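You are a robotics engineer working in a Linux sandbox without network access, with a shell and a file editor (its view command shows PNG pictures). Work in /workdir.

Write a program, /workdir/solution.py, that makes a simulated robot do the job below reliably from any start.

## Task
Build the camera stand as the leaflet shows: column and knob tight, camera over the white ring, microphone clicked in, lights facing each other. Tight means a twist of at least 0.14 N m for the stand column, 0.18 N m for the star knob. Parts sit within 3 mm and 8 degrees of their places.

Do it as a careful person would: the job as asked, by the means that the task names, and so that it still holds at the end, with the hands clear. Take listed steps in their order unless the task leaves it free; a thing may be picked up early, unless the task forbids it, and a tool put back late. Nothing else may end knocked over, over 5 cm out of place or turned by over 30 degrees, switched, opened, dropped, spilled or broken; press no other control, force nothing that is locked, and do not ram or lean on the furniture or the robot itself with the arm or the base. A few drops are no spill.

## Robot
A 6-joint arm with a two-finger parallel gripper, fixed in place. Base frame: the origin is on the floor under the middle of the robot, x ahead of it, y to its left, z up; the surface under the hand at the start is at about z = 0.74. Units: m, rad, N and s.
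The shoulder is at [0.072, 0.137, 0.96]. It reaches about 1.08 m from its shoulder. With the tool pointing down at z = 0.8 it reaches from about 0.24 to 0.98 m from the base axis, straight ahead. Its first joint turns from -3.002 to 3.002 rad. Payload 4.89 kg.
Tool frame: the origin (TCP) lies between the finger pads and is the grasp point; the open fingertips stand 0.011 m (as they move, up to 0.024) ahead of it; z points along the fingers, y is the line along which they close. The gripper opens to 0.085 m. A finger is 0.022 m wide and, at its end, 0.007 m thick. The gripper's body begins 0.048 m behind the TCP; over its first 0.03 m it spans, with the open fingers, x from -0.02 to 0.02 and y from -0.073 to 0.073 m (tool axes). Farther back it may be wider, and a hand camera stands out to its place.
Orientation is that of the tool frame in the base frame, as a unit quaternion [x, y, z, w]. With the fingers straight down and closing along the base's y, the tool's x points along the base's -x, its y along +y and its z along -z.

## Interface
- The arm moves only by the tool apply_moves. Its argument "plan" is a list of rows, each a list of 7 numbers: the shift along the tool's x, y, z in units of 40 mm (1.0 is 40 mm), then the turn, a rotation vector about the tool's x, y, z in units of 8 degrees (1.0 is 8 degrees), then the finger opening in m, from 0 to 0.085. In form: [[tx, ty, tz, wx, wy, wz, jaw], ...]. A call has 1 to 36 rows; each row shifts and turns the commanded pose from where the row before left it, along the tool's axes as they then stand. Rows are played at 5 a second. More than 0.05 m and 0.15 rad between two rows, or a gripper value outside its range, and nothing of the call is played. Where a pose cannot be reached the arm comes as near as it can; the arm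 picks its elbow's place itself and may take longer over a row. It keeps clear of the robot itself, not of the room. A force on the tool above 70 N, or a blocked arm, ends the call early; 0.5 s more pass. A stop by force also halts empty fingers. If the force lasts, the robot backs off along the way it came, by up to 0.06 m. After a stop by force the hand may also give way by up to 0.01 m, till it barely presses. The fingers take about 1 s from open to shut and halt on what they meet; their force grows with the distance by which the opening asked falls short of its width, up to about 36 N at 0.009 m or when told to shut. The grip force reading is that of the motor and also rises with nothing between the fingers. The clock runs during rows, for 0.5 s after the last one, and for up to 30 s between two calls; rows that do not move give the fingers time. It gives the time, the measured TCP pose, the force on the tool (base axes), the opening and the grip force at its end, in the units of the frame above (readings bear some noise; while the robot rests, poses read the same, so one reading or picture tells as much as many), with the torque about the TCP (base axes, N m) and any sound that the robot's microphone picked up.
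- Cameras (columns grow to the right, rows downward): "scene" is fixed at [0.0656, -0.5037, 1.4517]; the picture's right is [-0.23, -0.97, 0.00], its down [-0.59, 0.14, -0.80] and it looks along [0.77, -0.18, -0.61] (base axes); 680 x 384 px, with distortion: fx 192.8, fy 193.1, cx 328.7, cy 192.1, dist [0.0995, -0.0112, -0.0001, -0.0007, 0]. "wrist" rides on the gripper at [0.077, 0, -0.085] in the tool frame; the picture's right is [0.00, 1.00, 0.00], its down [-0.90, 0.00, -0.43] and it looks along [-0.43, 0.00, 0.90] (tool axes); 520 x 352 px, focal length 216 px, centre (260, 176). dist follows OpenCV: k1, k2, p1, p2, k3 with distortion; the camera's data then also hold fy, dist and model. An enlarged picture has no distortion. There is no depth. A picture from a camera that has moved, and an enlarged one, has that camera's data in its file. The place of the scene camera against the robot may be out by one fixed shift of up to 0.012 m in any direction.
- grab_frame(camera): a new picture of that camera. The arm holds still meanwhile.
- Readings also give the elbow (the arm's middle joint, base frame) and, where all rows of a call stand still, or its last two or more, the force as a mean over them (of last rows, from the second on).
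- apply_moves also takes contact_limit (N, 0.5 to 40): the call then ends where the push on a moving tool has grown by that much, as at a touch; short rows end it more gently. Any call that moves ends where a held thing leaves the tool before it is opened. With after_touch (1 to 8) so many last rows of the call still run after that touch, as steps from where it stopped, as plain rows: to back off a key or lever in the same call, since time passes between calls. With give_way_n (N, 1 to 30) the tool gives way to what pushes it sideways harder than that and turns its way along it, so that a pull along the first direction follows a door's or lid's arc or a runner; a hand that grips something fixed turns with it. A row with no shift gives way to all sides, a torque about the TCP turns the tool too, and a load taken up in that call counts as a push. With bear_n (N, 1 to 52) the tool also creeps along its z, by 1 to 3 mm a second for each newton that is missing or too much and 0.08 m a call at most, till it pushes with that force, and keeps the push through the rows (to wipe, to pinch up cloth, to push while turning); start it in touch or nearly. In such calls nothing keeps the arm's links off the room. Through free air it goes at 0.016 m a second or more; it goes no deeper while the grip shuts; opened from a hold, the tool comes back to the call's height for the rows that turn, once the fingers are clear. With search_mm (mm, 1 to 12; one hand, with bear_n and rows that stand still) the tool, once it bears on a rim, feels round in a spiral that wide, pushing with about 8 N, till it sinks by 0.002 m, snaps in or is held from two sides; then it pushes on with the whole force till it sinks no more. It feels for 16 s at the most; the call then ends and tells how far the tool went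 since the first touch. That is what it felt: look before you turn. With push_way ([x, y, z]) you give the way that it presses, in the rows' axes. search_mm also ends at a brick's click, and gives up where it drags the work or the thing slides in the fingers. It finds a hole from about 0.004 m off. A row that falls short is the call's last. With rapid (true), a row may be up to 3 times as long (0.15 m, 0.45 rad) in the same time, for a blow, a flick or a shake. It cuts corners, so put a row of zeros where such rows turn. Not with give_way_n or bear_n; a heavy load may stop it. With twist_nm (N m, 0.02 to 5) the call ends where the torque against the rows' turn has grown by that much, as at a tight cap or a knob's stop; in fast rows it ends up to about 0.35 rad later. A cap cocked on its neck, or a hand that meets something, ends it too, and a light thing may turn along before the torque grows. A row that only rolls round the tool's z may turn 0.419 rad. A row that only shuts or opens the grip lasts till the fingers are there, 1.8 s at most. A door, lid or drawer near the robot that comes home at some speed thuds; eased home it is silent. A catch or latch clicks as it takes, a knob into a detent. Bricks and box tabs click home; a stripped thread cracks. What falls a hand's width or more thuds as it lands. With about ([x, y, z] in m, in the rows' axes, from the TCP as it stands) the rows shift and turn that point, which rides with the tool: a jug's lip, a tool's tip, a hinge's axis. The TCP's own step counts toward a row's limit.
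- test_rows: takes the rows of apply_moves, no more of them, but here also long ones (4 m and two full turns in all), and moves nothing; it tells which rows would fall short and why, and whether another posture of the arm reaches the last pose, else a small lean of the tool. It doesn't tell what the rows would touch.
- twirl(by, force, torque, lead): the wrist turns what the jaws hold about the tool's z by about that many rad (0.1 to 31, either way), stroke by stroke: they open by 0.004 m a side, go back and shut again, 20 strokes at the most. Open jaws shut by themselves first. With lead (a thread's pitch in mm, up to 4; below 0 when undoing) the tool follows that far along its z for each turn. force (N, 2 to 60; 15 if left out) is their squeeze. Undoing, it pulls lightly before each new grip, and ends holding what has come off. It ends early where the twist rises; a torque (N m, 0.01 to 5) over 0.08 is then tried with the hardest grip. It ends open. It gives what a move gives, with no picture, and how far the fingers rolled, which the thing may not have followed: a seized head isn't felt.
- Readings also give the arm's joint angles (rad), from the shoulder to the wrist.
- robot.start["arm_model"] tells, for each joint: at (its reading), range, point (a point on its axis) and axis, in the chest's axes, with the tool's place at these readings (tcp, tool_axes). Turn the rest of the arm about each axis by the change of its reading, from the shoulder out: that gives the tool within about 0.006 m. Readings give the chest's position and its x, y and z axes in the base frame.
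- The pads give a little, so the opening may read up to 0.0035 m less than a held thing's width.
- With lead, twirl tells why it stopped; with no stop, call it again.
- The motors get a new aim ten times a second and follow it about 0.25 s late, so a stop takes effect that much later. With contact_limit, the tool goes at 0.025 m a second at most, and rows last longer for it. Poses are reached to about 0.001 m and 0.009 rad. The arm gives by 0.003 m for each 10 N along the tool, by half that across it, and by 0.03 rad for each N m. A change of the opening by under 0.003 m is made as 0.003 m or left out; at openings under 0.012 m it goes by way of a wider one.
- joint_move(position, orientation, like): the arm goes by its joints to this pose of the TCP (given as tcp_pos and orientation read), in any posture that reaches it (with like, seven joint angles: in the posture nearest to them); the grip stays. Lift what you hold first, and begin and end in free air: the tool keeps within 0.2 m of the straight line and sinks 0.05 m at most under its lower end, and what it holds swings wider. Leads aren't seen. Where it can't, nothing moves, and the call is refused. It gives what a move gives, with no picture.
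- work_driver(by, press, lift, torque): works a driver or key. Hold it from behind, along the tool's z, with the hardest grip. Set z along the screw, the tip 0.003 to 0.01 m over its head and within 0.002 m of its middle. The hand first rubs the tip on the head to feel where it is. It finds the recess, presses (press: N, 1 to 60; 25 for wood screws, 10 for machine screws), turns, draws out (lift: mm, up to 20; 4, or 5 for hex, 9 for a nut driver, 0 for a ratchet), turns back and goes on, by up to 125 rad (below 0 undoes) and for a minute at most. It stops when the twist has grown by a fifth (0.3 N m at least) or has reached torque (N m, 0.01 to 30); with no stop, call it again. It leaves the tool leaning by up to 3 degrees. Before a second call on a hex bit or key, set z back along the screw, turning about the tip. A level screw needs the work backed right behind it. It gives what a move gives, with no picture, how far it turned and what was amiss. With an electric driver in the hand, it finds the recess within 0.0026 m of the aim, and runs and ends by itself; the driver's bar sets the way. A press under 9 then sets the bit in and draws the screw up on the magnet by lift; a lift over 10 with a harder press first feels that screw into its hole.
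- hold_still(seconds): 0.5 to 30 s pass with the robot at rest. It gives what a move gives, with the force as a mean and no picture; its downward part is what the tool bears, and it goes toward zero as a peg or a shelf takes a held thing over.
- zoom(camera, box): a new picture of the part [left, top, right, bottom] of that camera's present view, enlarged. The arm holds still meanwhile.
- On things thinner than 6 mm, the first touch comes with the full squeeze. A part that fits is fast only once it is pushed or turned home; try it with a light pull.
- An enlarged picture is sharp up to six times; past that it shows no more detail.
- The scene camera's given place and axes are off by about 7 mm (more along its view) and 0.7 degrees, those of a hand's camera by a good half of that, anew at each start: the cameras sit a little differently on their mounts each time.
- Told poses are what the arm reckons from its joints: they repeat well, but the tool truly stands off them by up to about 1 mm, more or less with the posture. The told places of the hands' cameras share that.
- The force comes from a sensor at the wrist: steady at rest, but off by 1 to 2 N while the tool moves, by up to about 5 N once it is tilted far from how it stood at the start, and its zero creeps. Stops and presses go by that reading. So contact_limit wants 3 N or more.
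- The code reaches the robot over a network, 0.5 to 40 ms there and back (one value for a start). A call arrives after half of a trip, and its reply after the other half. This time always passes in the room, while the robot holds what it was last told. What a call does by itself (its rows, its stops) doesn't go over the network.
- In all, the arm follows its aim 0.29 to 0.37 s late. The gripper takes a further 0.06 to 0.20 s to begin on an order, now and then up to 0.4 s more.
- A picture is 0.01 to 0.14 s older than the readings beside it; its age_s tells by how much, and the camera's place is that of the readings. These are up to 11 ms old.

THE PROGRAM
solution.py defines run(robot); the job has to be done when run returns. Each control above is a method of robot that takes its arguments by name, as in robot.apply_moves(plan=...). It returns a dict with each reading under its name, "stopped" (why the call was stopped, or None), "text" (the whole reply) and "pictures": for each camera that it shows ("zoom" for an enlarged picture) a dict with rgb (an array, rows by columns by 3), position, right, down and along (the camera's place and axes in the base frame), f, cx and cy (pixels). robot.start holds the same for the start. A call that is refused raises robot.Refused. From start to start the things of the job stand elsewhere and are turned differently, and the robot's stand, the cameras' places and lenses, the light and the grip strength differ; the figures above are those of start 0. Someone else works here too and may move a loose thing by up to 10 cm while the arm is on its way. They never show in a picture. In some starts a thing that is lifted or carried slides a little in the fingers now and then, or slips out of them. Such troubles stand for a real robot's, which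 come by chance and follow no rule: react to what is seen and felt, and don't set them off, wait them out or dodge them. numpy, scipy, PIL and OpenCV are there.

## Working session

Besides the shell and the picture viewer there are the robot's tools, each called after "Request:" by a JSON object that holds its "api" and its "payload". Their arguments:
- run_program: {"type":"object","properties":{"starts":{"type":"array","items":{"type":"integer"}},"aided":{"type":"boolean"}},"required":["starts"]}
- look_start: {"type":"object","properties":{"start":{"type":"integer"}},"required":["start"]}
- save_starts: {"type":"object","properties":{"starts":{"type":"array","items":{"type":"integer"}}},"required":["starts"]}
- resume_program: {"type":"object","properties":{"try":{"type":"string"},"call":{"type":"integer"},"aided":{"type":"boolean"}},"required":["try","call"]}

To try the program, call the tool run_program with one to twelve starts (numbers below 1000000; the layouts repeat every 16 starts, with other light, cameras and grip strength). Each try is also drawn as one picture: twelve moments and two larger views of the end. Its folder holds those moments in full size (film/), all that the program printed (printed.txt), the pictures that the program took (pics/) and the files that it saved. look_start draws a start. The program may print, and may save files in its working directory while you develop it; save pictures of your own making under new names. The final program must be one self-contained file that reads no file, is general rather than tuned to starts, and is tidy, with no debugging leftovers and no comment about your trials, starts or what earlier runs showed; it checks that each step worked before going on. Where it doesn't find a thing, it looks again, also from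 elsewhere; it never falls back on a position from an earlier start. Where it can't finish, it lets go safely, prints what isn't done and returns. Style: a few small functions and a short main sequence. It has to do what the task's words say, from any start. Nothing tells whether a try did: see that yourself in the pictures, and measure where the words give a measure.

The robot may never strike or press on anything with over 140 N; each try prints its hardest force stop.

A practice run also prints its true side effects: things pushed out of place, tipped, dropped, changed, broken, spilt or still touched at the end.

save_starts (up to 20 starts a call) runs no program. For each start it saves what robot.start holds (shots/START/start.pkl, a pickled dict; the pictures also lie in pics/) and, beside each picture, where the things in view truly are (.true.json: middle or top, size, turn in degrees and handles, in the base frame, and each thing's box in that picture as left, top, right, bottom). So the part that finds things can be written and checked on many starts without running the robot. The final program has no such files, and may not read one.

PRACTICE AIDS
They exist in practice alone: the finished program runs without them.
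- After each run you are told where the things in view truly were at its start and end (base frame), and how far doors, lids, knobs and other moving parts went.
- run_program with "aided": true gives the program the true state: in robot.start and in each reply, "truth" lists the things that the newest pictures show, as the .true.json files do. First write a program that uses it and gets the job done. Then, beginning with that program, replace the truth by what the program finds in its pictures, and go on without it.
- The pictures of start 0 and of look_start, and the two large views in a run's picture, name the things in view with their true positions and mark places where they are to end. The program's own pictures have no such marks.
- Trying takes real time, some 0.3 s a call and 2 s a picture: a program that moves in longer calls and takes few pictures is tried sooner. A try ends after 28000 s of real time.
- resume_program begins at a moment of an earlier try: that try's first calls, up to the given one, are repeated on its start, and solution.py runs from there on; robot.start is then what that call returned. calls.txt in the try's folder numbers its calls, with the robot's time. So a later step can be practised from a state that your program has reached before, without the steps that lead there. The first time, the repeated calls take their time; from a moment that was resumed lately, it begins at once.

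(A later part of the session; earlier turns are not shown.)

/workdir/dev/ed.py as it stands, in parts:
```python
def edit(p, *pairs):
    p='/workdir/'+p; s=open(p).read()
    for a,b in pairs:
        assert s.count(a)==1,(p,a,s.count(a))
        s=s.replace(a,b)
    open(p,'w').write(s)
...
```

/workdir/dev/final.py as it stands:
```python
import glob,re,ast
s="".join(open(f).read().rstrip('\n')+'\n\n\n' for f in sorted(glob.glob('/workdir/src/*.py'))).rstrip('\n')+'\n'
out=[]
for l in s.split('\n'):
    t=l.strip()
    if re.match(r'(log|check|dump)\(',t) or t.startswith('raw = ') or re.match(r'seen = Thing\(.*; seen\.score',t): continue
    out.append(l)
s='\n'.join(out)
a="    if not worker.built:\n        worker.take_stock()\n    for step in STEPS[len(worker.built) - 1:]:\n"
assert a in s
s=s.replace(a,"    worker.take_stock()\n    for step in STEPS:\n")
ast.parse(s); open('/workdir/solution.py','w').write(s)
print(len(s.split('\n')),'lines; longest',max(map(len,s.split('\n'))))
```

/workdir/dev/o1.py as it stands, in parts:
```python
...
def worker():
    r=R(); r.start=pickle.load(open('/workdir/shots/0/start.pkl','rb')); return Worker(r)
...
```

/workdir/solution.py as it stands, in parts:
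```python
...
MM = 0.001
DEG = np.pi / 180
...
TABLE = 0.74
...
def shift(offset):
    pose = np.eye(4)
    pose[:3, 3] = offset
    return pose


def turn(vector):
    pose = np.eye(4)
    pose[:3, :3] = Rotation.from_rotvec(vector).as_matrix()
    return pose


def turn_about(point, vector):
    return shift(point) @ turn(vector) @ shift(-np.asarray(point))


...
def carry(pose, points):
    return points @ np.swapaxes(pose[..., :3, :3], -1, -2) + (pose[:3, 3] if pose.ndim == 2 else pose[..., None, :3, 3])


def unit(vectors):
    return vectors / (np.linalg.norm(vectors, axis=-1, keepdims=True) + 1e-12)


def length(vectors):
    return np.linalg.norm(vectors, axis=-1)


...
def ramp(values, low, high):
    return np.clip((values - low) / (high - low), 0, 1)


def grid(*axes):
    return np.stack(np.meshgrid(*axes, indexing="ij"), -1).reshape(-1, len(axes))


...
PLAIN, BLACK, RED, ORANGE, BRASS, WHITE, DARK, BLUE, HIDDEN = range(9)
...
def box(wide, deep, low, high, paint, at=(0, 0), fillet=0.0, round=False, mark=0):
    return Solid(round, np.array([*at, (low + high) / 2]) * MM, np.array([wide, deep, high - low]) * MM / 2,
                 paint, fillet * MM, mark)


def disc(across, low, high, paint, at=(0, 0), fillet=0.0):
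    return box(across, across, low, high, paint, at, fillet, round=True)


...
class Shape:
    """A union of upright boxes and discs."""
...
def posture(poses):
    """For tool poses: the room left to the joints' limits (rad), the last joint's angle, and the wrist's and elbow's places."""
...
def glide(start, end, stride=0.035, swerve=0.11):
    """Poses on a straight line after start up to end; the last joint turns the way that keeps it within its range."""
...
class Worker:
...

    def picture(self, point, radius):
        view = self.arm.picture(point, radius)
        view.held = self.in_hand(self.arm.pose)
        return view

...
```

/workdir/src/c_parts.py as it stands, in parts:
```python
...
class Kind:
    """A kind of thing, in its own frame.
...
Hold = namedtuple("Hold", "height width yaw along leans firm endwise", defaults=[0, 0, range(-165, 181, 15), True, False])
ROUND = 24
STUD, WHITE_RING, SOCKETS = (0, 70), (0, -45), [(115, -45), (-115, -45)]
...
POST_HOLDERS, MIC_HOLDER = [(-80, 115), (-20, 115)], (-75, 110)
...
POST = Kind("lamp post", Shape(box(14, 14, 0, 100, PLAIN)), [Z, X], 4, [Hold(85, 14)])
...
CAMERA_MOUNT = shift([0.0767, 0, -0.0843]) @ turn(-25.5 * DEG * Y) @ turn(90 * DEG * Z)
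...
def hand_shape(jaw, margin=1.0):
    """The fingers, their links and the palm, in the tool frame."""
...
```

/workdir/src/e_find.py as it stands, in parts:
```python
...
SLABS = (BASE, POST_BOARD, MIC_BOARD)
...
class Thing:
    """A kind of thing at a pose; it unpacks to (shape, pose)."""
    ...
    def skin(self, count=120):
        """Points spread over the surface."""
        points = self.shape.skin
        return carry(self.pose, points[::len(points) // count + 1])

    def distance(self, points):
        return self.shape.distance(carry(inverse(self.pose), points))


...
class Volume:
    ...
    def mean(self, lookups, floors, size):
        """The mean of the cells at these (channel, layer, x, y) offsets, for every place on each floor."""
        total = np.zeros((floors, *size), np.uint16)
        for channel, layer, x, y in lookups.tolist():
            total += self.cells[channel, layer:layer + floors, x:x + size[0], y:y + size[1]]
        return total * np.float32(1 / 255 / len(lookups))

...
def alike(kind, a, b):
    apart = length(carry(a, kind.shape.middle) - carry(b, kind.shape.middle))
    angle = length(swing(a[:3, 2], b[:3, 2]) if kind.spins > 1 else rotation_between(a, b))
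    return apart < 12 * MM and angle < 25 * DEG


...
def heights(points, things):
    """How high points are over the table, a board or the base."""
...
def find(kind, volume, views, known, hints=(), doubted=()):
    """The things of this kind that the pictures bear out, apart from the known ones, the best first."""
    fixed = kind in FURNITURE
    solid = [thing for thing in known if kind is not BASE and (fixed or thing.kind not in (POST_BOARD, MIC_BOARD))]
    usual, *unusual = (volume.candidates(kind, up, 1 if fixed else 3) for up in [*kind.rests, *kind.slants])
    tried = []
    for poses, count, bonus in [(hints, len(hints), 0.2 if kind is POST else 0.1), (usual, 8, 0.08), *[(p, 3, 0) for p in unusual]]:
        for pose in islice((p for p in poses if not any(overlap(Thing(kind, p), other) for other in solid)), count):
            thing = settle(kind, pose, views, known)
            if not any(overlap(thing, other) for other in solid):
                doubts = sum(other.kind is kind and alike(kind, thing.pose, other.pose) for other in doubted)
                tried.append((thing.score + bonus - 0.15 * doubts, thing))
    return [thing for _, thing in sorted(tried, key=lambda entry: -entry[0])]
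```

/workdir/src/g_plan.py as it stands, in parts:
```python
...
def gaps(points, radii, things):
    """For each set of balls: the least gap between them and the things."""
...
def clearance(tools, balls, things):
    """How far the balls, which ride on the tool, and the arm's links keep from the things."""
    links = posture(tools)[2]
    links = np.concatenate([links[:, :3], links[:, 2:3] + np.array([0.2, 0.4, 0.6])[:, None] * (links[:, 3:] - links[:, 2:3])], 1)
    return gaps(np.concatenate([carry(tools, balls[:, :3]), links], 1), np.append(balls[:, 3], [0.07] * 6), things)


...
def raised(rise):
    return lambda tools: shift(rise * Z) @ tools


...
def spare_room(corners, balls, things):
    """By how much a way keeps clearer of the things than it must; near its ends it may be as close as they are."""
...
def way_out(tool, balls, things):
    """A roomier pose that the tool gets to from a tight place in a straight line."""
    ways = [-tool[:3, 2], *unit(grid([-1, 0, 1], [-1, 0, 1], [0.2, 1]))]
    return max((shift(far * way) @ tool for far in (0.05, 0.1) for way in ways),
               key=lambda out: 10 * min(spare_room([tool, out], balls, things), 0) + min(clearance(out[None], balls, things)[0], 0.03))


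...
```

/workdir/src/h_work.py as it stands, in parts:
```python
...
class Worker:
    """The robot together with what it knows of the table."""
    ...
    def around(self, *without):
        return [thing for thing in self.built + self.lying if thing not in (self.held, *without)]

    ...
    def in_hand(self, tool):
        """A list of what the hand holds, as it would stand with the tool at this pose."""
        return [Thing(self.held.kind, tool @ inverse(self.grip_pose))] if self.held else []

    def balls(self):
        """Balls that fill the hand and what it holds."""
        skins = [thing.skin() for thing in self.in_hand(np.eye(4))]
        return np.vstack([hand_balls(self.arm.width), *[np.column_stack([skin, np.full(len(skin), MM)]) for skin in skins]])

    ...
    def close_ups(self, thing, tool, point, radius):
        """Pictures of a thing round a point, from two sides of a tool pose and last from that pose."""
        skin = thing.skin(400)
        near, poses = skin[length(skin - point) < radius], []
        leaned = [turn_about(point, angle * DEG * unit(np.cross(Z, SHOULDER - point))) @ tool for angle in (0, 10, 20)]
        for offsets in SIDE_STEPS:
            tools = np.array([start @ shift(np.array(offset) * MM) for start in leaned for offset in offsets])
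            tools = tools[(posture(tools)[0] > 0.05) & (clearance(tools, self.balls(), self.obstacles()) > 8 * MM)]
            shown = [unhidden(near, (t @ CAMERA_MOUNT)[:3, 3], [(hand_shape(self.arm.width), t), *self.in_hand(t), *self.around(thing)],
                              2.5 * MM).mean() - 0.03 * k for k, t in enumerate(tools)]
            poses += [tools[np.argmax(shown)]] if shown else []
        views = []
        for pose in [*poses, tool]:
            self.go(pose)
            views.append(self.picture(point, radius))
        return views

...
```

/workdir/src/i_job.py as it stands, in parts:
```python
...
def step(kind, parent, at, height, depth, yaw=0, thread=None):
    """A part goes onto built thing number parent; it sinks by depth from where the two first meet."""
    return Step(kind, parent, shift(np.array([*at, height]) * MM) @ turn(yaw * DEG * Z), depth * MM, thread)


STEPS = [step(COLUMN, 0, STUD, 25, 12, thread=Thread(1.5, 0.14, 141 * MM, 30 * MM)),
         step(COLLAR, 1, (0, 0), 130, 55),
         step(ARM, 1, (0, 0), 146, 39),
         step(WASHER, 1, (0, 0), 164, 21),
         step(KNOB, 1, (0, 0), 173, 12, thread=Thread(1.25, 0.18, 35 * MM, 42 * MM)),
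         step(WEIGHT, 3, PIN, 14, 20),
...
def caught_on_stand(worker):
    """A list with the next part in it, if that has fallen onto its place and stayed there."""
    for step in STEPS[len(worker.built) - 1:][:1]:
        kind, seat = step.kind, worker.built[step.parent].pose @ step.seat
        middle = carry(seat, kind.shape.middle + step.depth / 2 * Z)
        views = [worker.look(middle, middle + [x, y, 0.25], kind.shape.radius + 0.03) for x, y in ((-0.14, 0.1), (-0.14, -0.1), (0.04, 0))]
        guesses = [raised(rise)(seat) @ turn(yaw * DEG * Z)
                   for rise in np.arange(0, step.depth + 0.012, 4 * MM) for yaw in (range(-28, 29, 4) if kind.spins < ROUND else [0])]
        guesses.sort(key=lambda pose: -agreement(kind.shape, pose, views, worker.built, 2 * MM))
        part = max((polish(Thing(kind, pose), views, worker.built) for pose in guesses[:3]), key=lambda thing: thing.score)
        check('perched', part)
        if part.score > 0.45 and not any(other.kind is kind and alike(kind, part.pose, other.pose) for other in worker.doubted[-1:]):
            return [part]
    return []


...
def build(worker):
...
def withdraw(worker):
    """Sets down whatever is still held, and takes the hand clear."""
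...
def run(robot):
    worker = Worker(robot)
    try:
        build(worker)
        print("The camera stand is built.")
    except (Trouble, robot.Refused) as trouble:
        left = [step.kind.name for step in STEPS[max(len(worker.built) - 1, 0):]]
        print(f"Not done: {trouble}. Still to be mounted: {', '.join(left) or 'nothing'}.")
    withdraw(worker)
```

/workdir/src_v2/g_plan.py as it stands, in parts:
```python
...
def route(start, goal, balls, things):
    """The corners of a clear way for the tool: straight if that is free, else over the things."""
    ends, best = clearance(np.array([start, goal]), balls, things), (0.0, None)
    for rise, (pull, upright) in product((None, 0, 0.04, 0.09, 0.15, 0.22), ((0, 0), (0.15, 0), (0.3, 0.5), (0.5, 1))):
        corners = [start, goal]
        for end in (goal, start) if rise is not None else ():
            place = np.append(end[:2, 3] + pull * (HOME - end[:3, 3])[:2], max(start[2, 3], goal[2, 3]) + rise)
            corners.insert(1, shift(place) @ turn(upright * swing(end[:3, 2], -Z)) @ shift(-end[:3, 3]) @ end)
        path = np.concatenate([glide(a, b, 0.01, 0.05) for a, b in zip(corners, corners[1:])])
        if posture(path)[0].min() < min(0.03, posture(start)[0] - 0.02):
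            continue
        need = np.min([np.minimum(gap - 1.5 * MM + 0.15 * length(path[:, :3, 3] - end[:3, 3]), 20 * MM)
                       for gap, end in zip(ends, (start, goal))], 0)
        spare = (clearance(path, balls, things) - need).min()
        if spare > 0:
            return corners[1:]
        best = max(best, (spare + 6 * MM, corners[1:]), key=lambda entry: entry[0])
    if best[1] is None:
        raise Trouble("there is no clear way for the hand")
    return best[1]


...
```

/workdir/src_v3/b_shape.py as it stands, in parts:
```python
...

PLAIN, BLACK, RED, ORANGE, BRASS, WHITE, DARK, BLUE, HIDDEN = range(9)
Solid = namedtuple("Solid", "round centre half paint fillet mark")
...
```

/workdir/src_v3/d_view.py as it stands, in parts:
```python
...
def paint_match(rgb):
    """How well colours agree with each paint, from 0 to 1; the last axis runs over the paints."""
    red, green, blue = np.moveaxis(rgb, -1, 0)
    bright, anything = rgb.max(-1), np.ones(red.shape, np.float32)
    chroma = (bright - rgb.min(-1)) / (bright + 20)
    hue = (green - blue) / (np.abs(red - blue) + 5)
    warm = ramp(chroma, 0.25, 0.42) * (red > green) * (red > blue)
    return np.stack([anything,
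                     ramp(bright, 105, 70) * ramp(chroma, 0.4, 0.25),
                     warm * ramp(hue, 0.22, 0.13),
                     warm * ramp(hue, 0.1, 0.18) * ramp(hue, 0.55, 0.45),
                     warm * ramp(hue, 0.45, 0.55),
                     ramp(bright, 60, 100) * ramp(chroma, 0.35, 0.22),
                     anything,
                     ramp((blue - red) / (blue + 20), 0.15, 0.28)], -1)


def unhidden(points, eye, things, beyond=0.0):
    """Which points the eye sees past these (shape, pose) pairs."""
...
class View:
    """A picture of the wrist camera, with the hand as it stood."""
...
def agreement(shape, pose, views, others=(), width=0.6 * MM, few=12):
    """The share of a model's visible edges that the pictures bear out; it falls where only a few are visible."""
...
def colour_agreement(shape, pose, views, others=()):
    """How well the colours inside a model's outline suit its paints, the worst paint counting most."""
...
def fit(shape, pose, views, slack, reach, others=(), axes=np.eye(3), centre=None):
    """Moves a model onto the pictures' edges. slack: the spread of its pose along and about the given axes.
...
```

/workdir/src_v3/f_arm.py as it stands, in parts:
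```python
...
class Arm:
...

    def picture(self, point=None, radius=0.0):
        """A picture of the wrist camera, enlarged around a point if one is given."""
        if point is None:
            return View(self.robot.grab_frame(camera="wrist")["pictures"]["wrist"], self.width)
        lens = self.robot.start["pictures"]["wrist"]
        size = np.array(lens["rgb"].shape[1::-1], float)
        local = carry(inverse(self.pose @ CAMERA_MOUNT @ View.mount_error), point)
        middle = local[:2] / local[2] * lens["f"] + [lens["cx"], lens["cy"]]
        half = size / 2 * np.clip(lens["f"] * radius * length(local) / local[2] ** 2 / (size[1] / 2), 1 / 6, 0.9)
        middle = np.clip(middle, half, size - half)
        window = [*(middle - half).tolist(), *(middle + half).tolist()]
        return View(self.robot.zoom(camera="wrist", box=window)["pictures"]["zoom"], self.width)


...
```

```bash
cd /workdir/dev; python3 - <<'E'
from ed import *
edit('src/b_shape.py',("DARK, BLUE, HIDDEN = range(9)","DARK, HIDDEN = range(8)"))
edit('src/d_view.py',("""                     anything,
                     ramp((blue - red) / (blue + 20), 0.15, 0.28)], -1)""","""                     anything], -1)"""))
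edit('src/f_arm.py',('''    def picture(self, point=None, radius=0.0):
        """A picture of the wrist camera, enlarged around a point if one is given."""
        if point is None:
            return View(self.robot.grab_frame(camera="wrist")["pictures"]["wrist"], self.width)
''','''    def picture(self, point, radius):
        """A picture of the wrist camera, enlarged around a point."""
'''))
E
cd ..; python3 dev/final.py; awk 'length>128{print FNR": "$0}' solution.py
```

```text
1444 lines; longest 147
216:     box(280, 220, 0, 18.3, HIDDEN), box(280, 220, 18, 18, DARK, mark=1), disc(44, 18, 25, PLAIN, STUD), disc(10, 25, 37, PLAIN, STUD),
220:     box(260, 330, 0, 8, PLAIN), *[box(28, 28, 8, 28, PLAIN, at) for at in POST_HOLDERS], disc(9, 8, 19, PLAIN, (70, 100)), spacing=3))
223: LEAFLET = Kind("leaflet", Shape(box(420, 3, 0, 297, WHITE), box(420, 60, 30, 297, HIDDEN, (0, 30)), spacing=4), [unit(np.array([0, -0.45, 0.89]))])
235:     [Hold(7, 22, 90, -33), Hold(7, 22, 270, -33), *[Hold(20, 16, yaw, JACK[1], range(-45, 46, 15), False) for yaw in range(0, 360, 45)]],
417:     support = np.concatenate([(e.strength * np.exp(-0.5 * (e.offsets / np.maximum(width, e.pixel)[:, None]) ** 2)).max(1) for e in found])
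459:         jacobians = [np.hstack([rigid_jacobian(e, pose[:3, 3]), -rigid_jacobian(e, eye[:3, 3], eye[:3, :3])]) for e, eye in seen]
509:         sources = [(v, v.free_of_hand(), cv2.GaussianBlur(v.rgb, (0, 0), v.focal * CELL / (v.pose[2, 3] - TABLE) / 4)) for v in views]
522:                 oriented = (along ** 2 - across ** 2).mean(-1) * np.cos(2 * angles) + 2 * (along * across).mean(-1) * np.sin(2 * angles)
524:                 total[part] += np.concatenate([np.maximum(oriented / energy, 0), np.moveaxis(paint_match(flat), -1, 0)]) * seen[part]
596:     """Fits a roughly placed thing, which may not sink into what it lies on, and notes how strongly the pictures speak for it."""
601:         thing.pose = fit(kind.shape, shift(-heights(Thing(kind, pose).skin(), near).min() * Z) @ pose, views, flat, 7 * MM, near)
602:     thing.score = agreement(*thing, views, near, 0.8 * MM, 600 * kind.shape.radius) * (0.6 + 0.4 * colour_agreement(*thing, views, near))
616:     tips = [turn_about(thing.middle, min(6 * MM / kind.shape.radius, 0.35) * turn(k * 60 * DEG * Z)[:3, 0]) @ pose for k in range(6)]
633:     for poses, count, bonus in [(hints, len(hints), 0.2 if kind is POST else 0.1), (usual, 8, 0.08), *[(p, 3, 0) for p in unusual]]:
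811:     links = np.concatenate([links[:, :3], links[:, 2:3] + np.array([0.2, 0.4, 0.6])[:, None] * (links[:, 3:] - links[:, 2:3])], 1)
839:         gap = np.minimum(clearance(tools, np.vstack([hand_balls(width), wide]), things), clearance(approach(tools), wide, things))
841:         costs[good] = (tilt ** 2 + 3 * tools[:, 2, 1] ** 2 + 0.6 * ramp(room[good], 0.5, 0) ** 2 + 0.25 * ramp(gap, 8 * MM, 1 * MM) +
867:     path, ends = np.concatenate([glide(a, b, 0.01, 0.05) for a, b in zip(corners, corners[1:])]), np.array([corners[0], corners[-1]])
879:                key=lambda out: 10 * min(spare_room([tool, out], balls, things), 0) + min(clearance(out[None], balls, things)[0], 0.03))
909:     spots = np.vstack([carry(slab.pose, grid(np.arange(-75, 76, 25) * MM, np.arange(-60, 61, 20) * MM, [2 * slab.shape.halves[0, 2]]))
911:     room = np.min([t.distance(spots + height * Z) + 3 * height * (t.kind in SLABS) for t in things for height in (0.03, 0.1)], 0)
1051:             shown = [unhidden(near, (t @ CAMERA_MOUNT)[:3, 3], [(hand_shape(self.arm.width), t), *self.in_hand(t), *self.around(thing)],
1348:     pose = max((fit(beam.shape, pose, views, [0.5 * MM] * 3 + [0.03, 0.03, 0.05], 5 * MM, others, centre=0 * Z) for pose in guesses[:3]),
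1387:         views = [worker.look(middle, middle + [x, y, 0.25], kind.shape.radius + 0.03) for x, y in ((-0.14, 0.1), (-0.14, -0.1), (0.04, 0))]
1389:                    for rise in np.arange(0, step.depth + 0.012, 4 * MM) for yaw in (range(-28, 29, 4) if kind.spins < ROUND else [0])]
1392:         if part.score > 0.45 and not any(other.kind is kind and alike(kind, part.pose, other.pose) for other in worker.doubted[-1:]):
```

```bash
cd /workdir/dev; python3 - <<'E'
from ed import *
edit('src/c_parts.py',
("""    box(280, 220, 0, 18.3, HIDDEN), box(280, 220, 18, 18, DARK, mark=1), disc(44, 18, 25, PLAIN, STUD), disc(10, 25, 37, PLAIN, STUD),
""","""    box(280, 220, 0, 18.3, HIDDEN), box(280, 220, 18, 18, DARK, mark=1),
    disc(44, 18, 25, PLAIN, STUD), disc(10, 25, 37, PLAIN, STUD),
"""),
("for at in POST_HOLDERS], disc(9,","for at in POST_HOLDERS],\n    disc(9,"),
("""LEAFLET = Kind("leaflet", Shape(box(420, 3, 0, 297, WHITE), box(420, 60, 30, 297, HIDDEN, (0, 30)), spacing=4), [unit(np.array([0, -0.45, 0.89]))])""",
 """LEAFLET = Kind("leaflet", Shape(
    box(420, 3, 0, 297, WHITE), box(420, 60, 30, 297, HIDDEN, (0, 30)), spacing=4),
    [unit(np.array([0, -0.45, 0.89]))])"""),
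("Hold(7, 22, 270, -33), *[Hold(20","Hold(7, 22, 270, -33),\n     *[Hold(20"))
edit('src/d_view.py',
("""    support = np.concatenate([(e.strength * np.exp(-0.5 * (e.offsets / np.maximum(width, e.pixel)[:, None]) ** 2)).max(1) for e in found])
""","""    support = np.concatenate([(e.strength * np.exp(-0.5 * (e.offsets / np.maximum(width, e.pixel)[:, None]) ** 2)).max(1)
                              for e in found])
"""),
("eye[:3, :3])]) for e, eye in seen]","eye[:3, :3])])\n                     for e, eye in seen]"))
edit('src/e_find.py',
("(v.pose[2, 3] - TABLE) / 4)) for v in views]","(v.pose[2, 3] - TABLE) / 4))\n                   for v in views]"),
("""                oriented = (along ** 2 - across ** 2).mean(-1) * np.cos(2 * angles) + 2 * (along * across).mean(-1) * np.sin(2 * angles)
""","""                oriented = ((along ** 2 - across ** 2).mean(-1) * np.cos(2 * angles) +
                            2 * (along * across).mean(-1) * np.sin(2 * angles))
"""),
("""                total[part] += np.concatenate([np.maximum(oriented / energy, 0), np.moveaxis(paint_match(flat), -1, 0)]) * seen[part]
""","""                paints = np.moveaxis(paint_match(flat), -1, 0)
                total[part] += np.concatenate([np.maximum(oriented / energy, 0), paints]) * seen[part]
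"""),
("and notes how strongly the pictures speak for it.","and scores it."),
("""        thing.pose = fit(kind.shape, shift(-heights(Thing(kind, pose).skin(), near).min() * Z) @ pose, views, flat, 7 * MM, near)
    thing.score = agreement(*thing, views, near, 0.8 * MM, 600 * kind.shape.radius) * (0.6 + 0.4 * colour_agreement(*thing, views, near))
""","""        grounded = shift(-heights(Thing(kind, pose).skin(), near).min() * Z) @ pose
        thing.pose = fit(kind.shape, grounded, views, flat, 7 * MM, near)
    thing.score = (agreement(*thing, views, near, 0.8 * MM, 600 * kind.shape.radius) *
                   (0.6 + 0.4 * colour_agreement(*thing, views, near)))
"""),
("""    tips = [turn_about(thing.middle, min(6 * MM / kind.shape.radius, 0.35) * turn(k * 60 * DEG * Z)[:3, 0]) @ pose for k in range(6)]
""","""    tip = min(6 * MM / kind.shape.radius, 0.35)
    tips = [turn_about(thing.middle, tip * turn(k * 60 * DEG * Z)[:3, 0]) @ pose for k in range(6)]
"""),
("""    tried = []
    for poses, count, bonus in [(hints, len(hints), 0.2 if kind is POST else 0.1), (usual, 8, 0.08), *[(p, 3, 0) for p in unusual]]:
""","""    sources = [(hints, len(hints), 0.2 if kind is POST else 0.1), (usual, 8, 0.08), *[(poses, 3, 0) for poses in unusual]]
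    tried = []
    for poses, count, bonus in sources:
"""))
edit('src/g_plan.py',
("""    links = posture(tools)[2]
    links = np.concatenate([links[:, :3], links[:, 2:3] + np.array([0.2, 0.4, 0.6])[:, None] * (links[:, 3:] - links[:, 2:3])], 1)
    return gaps(np.concatenate([carry(tools, balls[:, :3]), links], 1), np.append(balls[:, 3], [0.07] * 6), things)
""","""    joints = posture(tools)[2]
    forearm = joints[:, 2:3] + np.array([0.2, 0.4, 0.6])[:, None] * (joints[:, 3:] - joints[:, 2:3])
    points = np.concatenate([carry(tools, balls[:, :3]), joints[:, :3], forearm], 1)
    return gaps(points, np.append(balls[:, 3], [0.07] * 6), things)
"""),
("wide]), things), clearance(approach","wide]), things),\n                         clearance(approach"),
("""ramp(room[good], 0.5, 0) ** 2 + 0.25 * ramp(gap, 8 * MM, 1 * MM) +
                       6 * ramp""","""ramp(room[good], 0.5, 0) ** 2 +
                       0.25 * ramp(gap, 8 * MM, 1 * MM) + 6 * ramp"""),
("""    path, ends = np.concatenate([glide(a, b, 0.01, 0.05) for a, b in zip(corners, corners[1:])]), np.array([corners[0], corners[-1]])
""","""    path = np.concatenate([glide(a, b, 0.01, 0.05) for a, b in zip(corners, corners[1:])])
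    ends = np.array([corners[0], corners[-1]])
"""),
("""    ways = [-tool[:3, 2], *unit(grid([-1, 0, 1], [-1, 0, 1], [0.2, 1]))]
    return max((shift(far * way) @ tool for far in (0.05, 0.1) for way in ways),
               key=lambda out: 10 * min(spare_room([tool, out], balls, things), 0) + min(clearance(out[None], balls, things)[0], 0.03))
""","""    directions = [-tool[:3, 2], *unit(grid([-1, 0, 1], [-1, 0, 1], [0.2, 1]))]
    outs = np.array([shift(far * direction) @ tool for far in (0.05, 0.1) for direction in directions])
    spare = np.array([spare_room([tool, out], balls, things) for out in outs])
    return outs[np.argmax(10 * np.minimum(spare, 0) + np.minimum(clearance(outs, balls, things), 0.03))]
"""),
("""    spots = np.vstack([carry(slab.pose, grid(np.arange(-75, 76, 25) * MM, np.arange(-60, 61, 20) * MM, [2 * slab.shape.halves[0, 2]]))
                       for slab in things if slab.kind in SLABS])
    room = np.min([t.distance(spots + height * Z) + 3 * height * (t.kind in SLABS) for t in things for height in (0.03, 0.1)], 0)
""","""    xs, ys = np.arange(-75, 76, 25) * MM, np.arange(-60, 61, 20) * MM
    spots = np.vstack([carry(t.pose, grid(xs, ys, [2 * t.shape.halves[0, 2]])) for t in things if t.kind in SLABS])
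    room = np.min([t.distance(spots + rise * Z) + 3 * rise * (t.kind in SLABS) for t in things for rise in (0.03, 0.1)], 0)
"""))
edit('src/h_work.py',
("""        near, poses = skin[length(skin - point) < radius], []
""","""        near, hand, poses = skin[length(skin - point) < radius], hand_shape(self.arm.width), []
"""),
("""            shown = [unhidden(near, (t @ CAMERA_MOUNT)[:3, 3], [(hand_shape(self.arm.width), t), *self.in_hand(t), *self.around(thing)],
                              2.5 * MM).mean() - 0.03 * k for k, t in enumerate(tools)]
            poses += [tools[np.argmax(shown)]] if shown else []
""","""            shown = [unhidden(near, (t @ CAMERA_MOUNT)[:3, 3], [(hand, t), *self.in_hand(t), *self.around(thing)], 2.5 * MM)
                     for t in tools]
            poses += [tools[np.argmax(np.mean(shown, 1) - 0.03 * np.arange(len(tools)))]] if shown else []
"""))
edit('src/i_job.py',
("""    pose = max((fit(beam.shape, pose, views, [0.5 * MM] * 3 + [0.03, 0.03, 0.05], 5 * MM, others, centre=0 * Z) for pose in guesses[:3]),
""","""    slack = [0.5 * MM] * 3 + [0.03, 0.03, 0.05]
    pose = max((fit(beam.shape, pose, views, slack, 5 * MM, others, centre=0 * Z) for pose in guesses[:3]),
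"""),
("kind.shape.radius + 0.03) for x, y in","kind.shape.radius + 0.03)\n                 for x, y in"),
("""        guesses = [raised(rise)(seat) @ turn(yaw * DEG * Z)
                   for rise in np.arange(0, step.depth + 0.012, 4 * MM) for yaw in (range(-28, 29, 4) if kind.spins < ROUND else [0])]
""","""        rises, yaws = np.arange(0, step.depth + 0.012, 4 * MM), range(-28, 29, 4) if kind.spins < ROUND else [0]
        guesses = [raised(rise)(seat) @ turn(yaw * DEG * Z) for rise, yaw in product(rises, yaws)]
"""),
("""        if part.score > 0.45 and not any(other.kind is kind and alike(kind, part.pose, other.pose) for other in worker.doubted[-1:]):
""","""        doubted = any(other.kind is kind and alike(kind, part.pose, other.pose) for other in worker.doubted[-1:])
        if part.score > 0.45 and not doubted:
"""),
("""    worker = Worker(robot)
    try:
        build(worker)
        print("The camera stand is built.")
    except (Trouble, robot.Refused) as trouble:
        left = [step.kind.name for step in STEPS[max(len(worker.built) - 1, 0):]]
        print(f"Not done: {trouble}. Still to be mounted: {', '.join(left) or 'nothing'}.")
    withdraw(worker)
""","""    worker = Worker(robot)
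    try:
        build(worker)
        print("The camera stand is built.")
    except (Trouble, robot.Refused) as trouble:
        left = [step.kind.name for step in STEPS[max(len(worker.built) - 1, 0):]]
        print(f"Not done: {trouble}. Still to be mounted: {', '.join(left) or 'nothing'}.")
    finally:
        withdraw(worker)
"""))
E
cd ..; python3 dev/final.py; python3 -c "
import solution; print('ok')"; cd dev; python3 o1.py 027_start34 027_start41
```

```text
1466 lines; longest 132
ok
027_start34 90 boar 0.64 boar 0.50 leaf 0.52 arm 0.70 colu 0.56 came 0.51 ligh 0.63 ligh 0.60 knob 0.67 micr 0.48 coll 0.70 wash 0.72 coun 0.54 post 0.44 post 0.41
027_start41 88 boar 0.63 boar 0.49 leaf 0.59 arm 0.69 colu 0.58 came 0.62 ligh 0.76 ligh 0.58 knob 0.68 micr 0.51 coll 0.64 wash 0.49 coun 0.54 post 0.51 post 0.49
```

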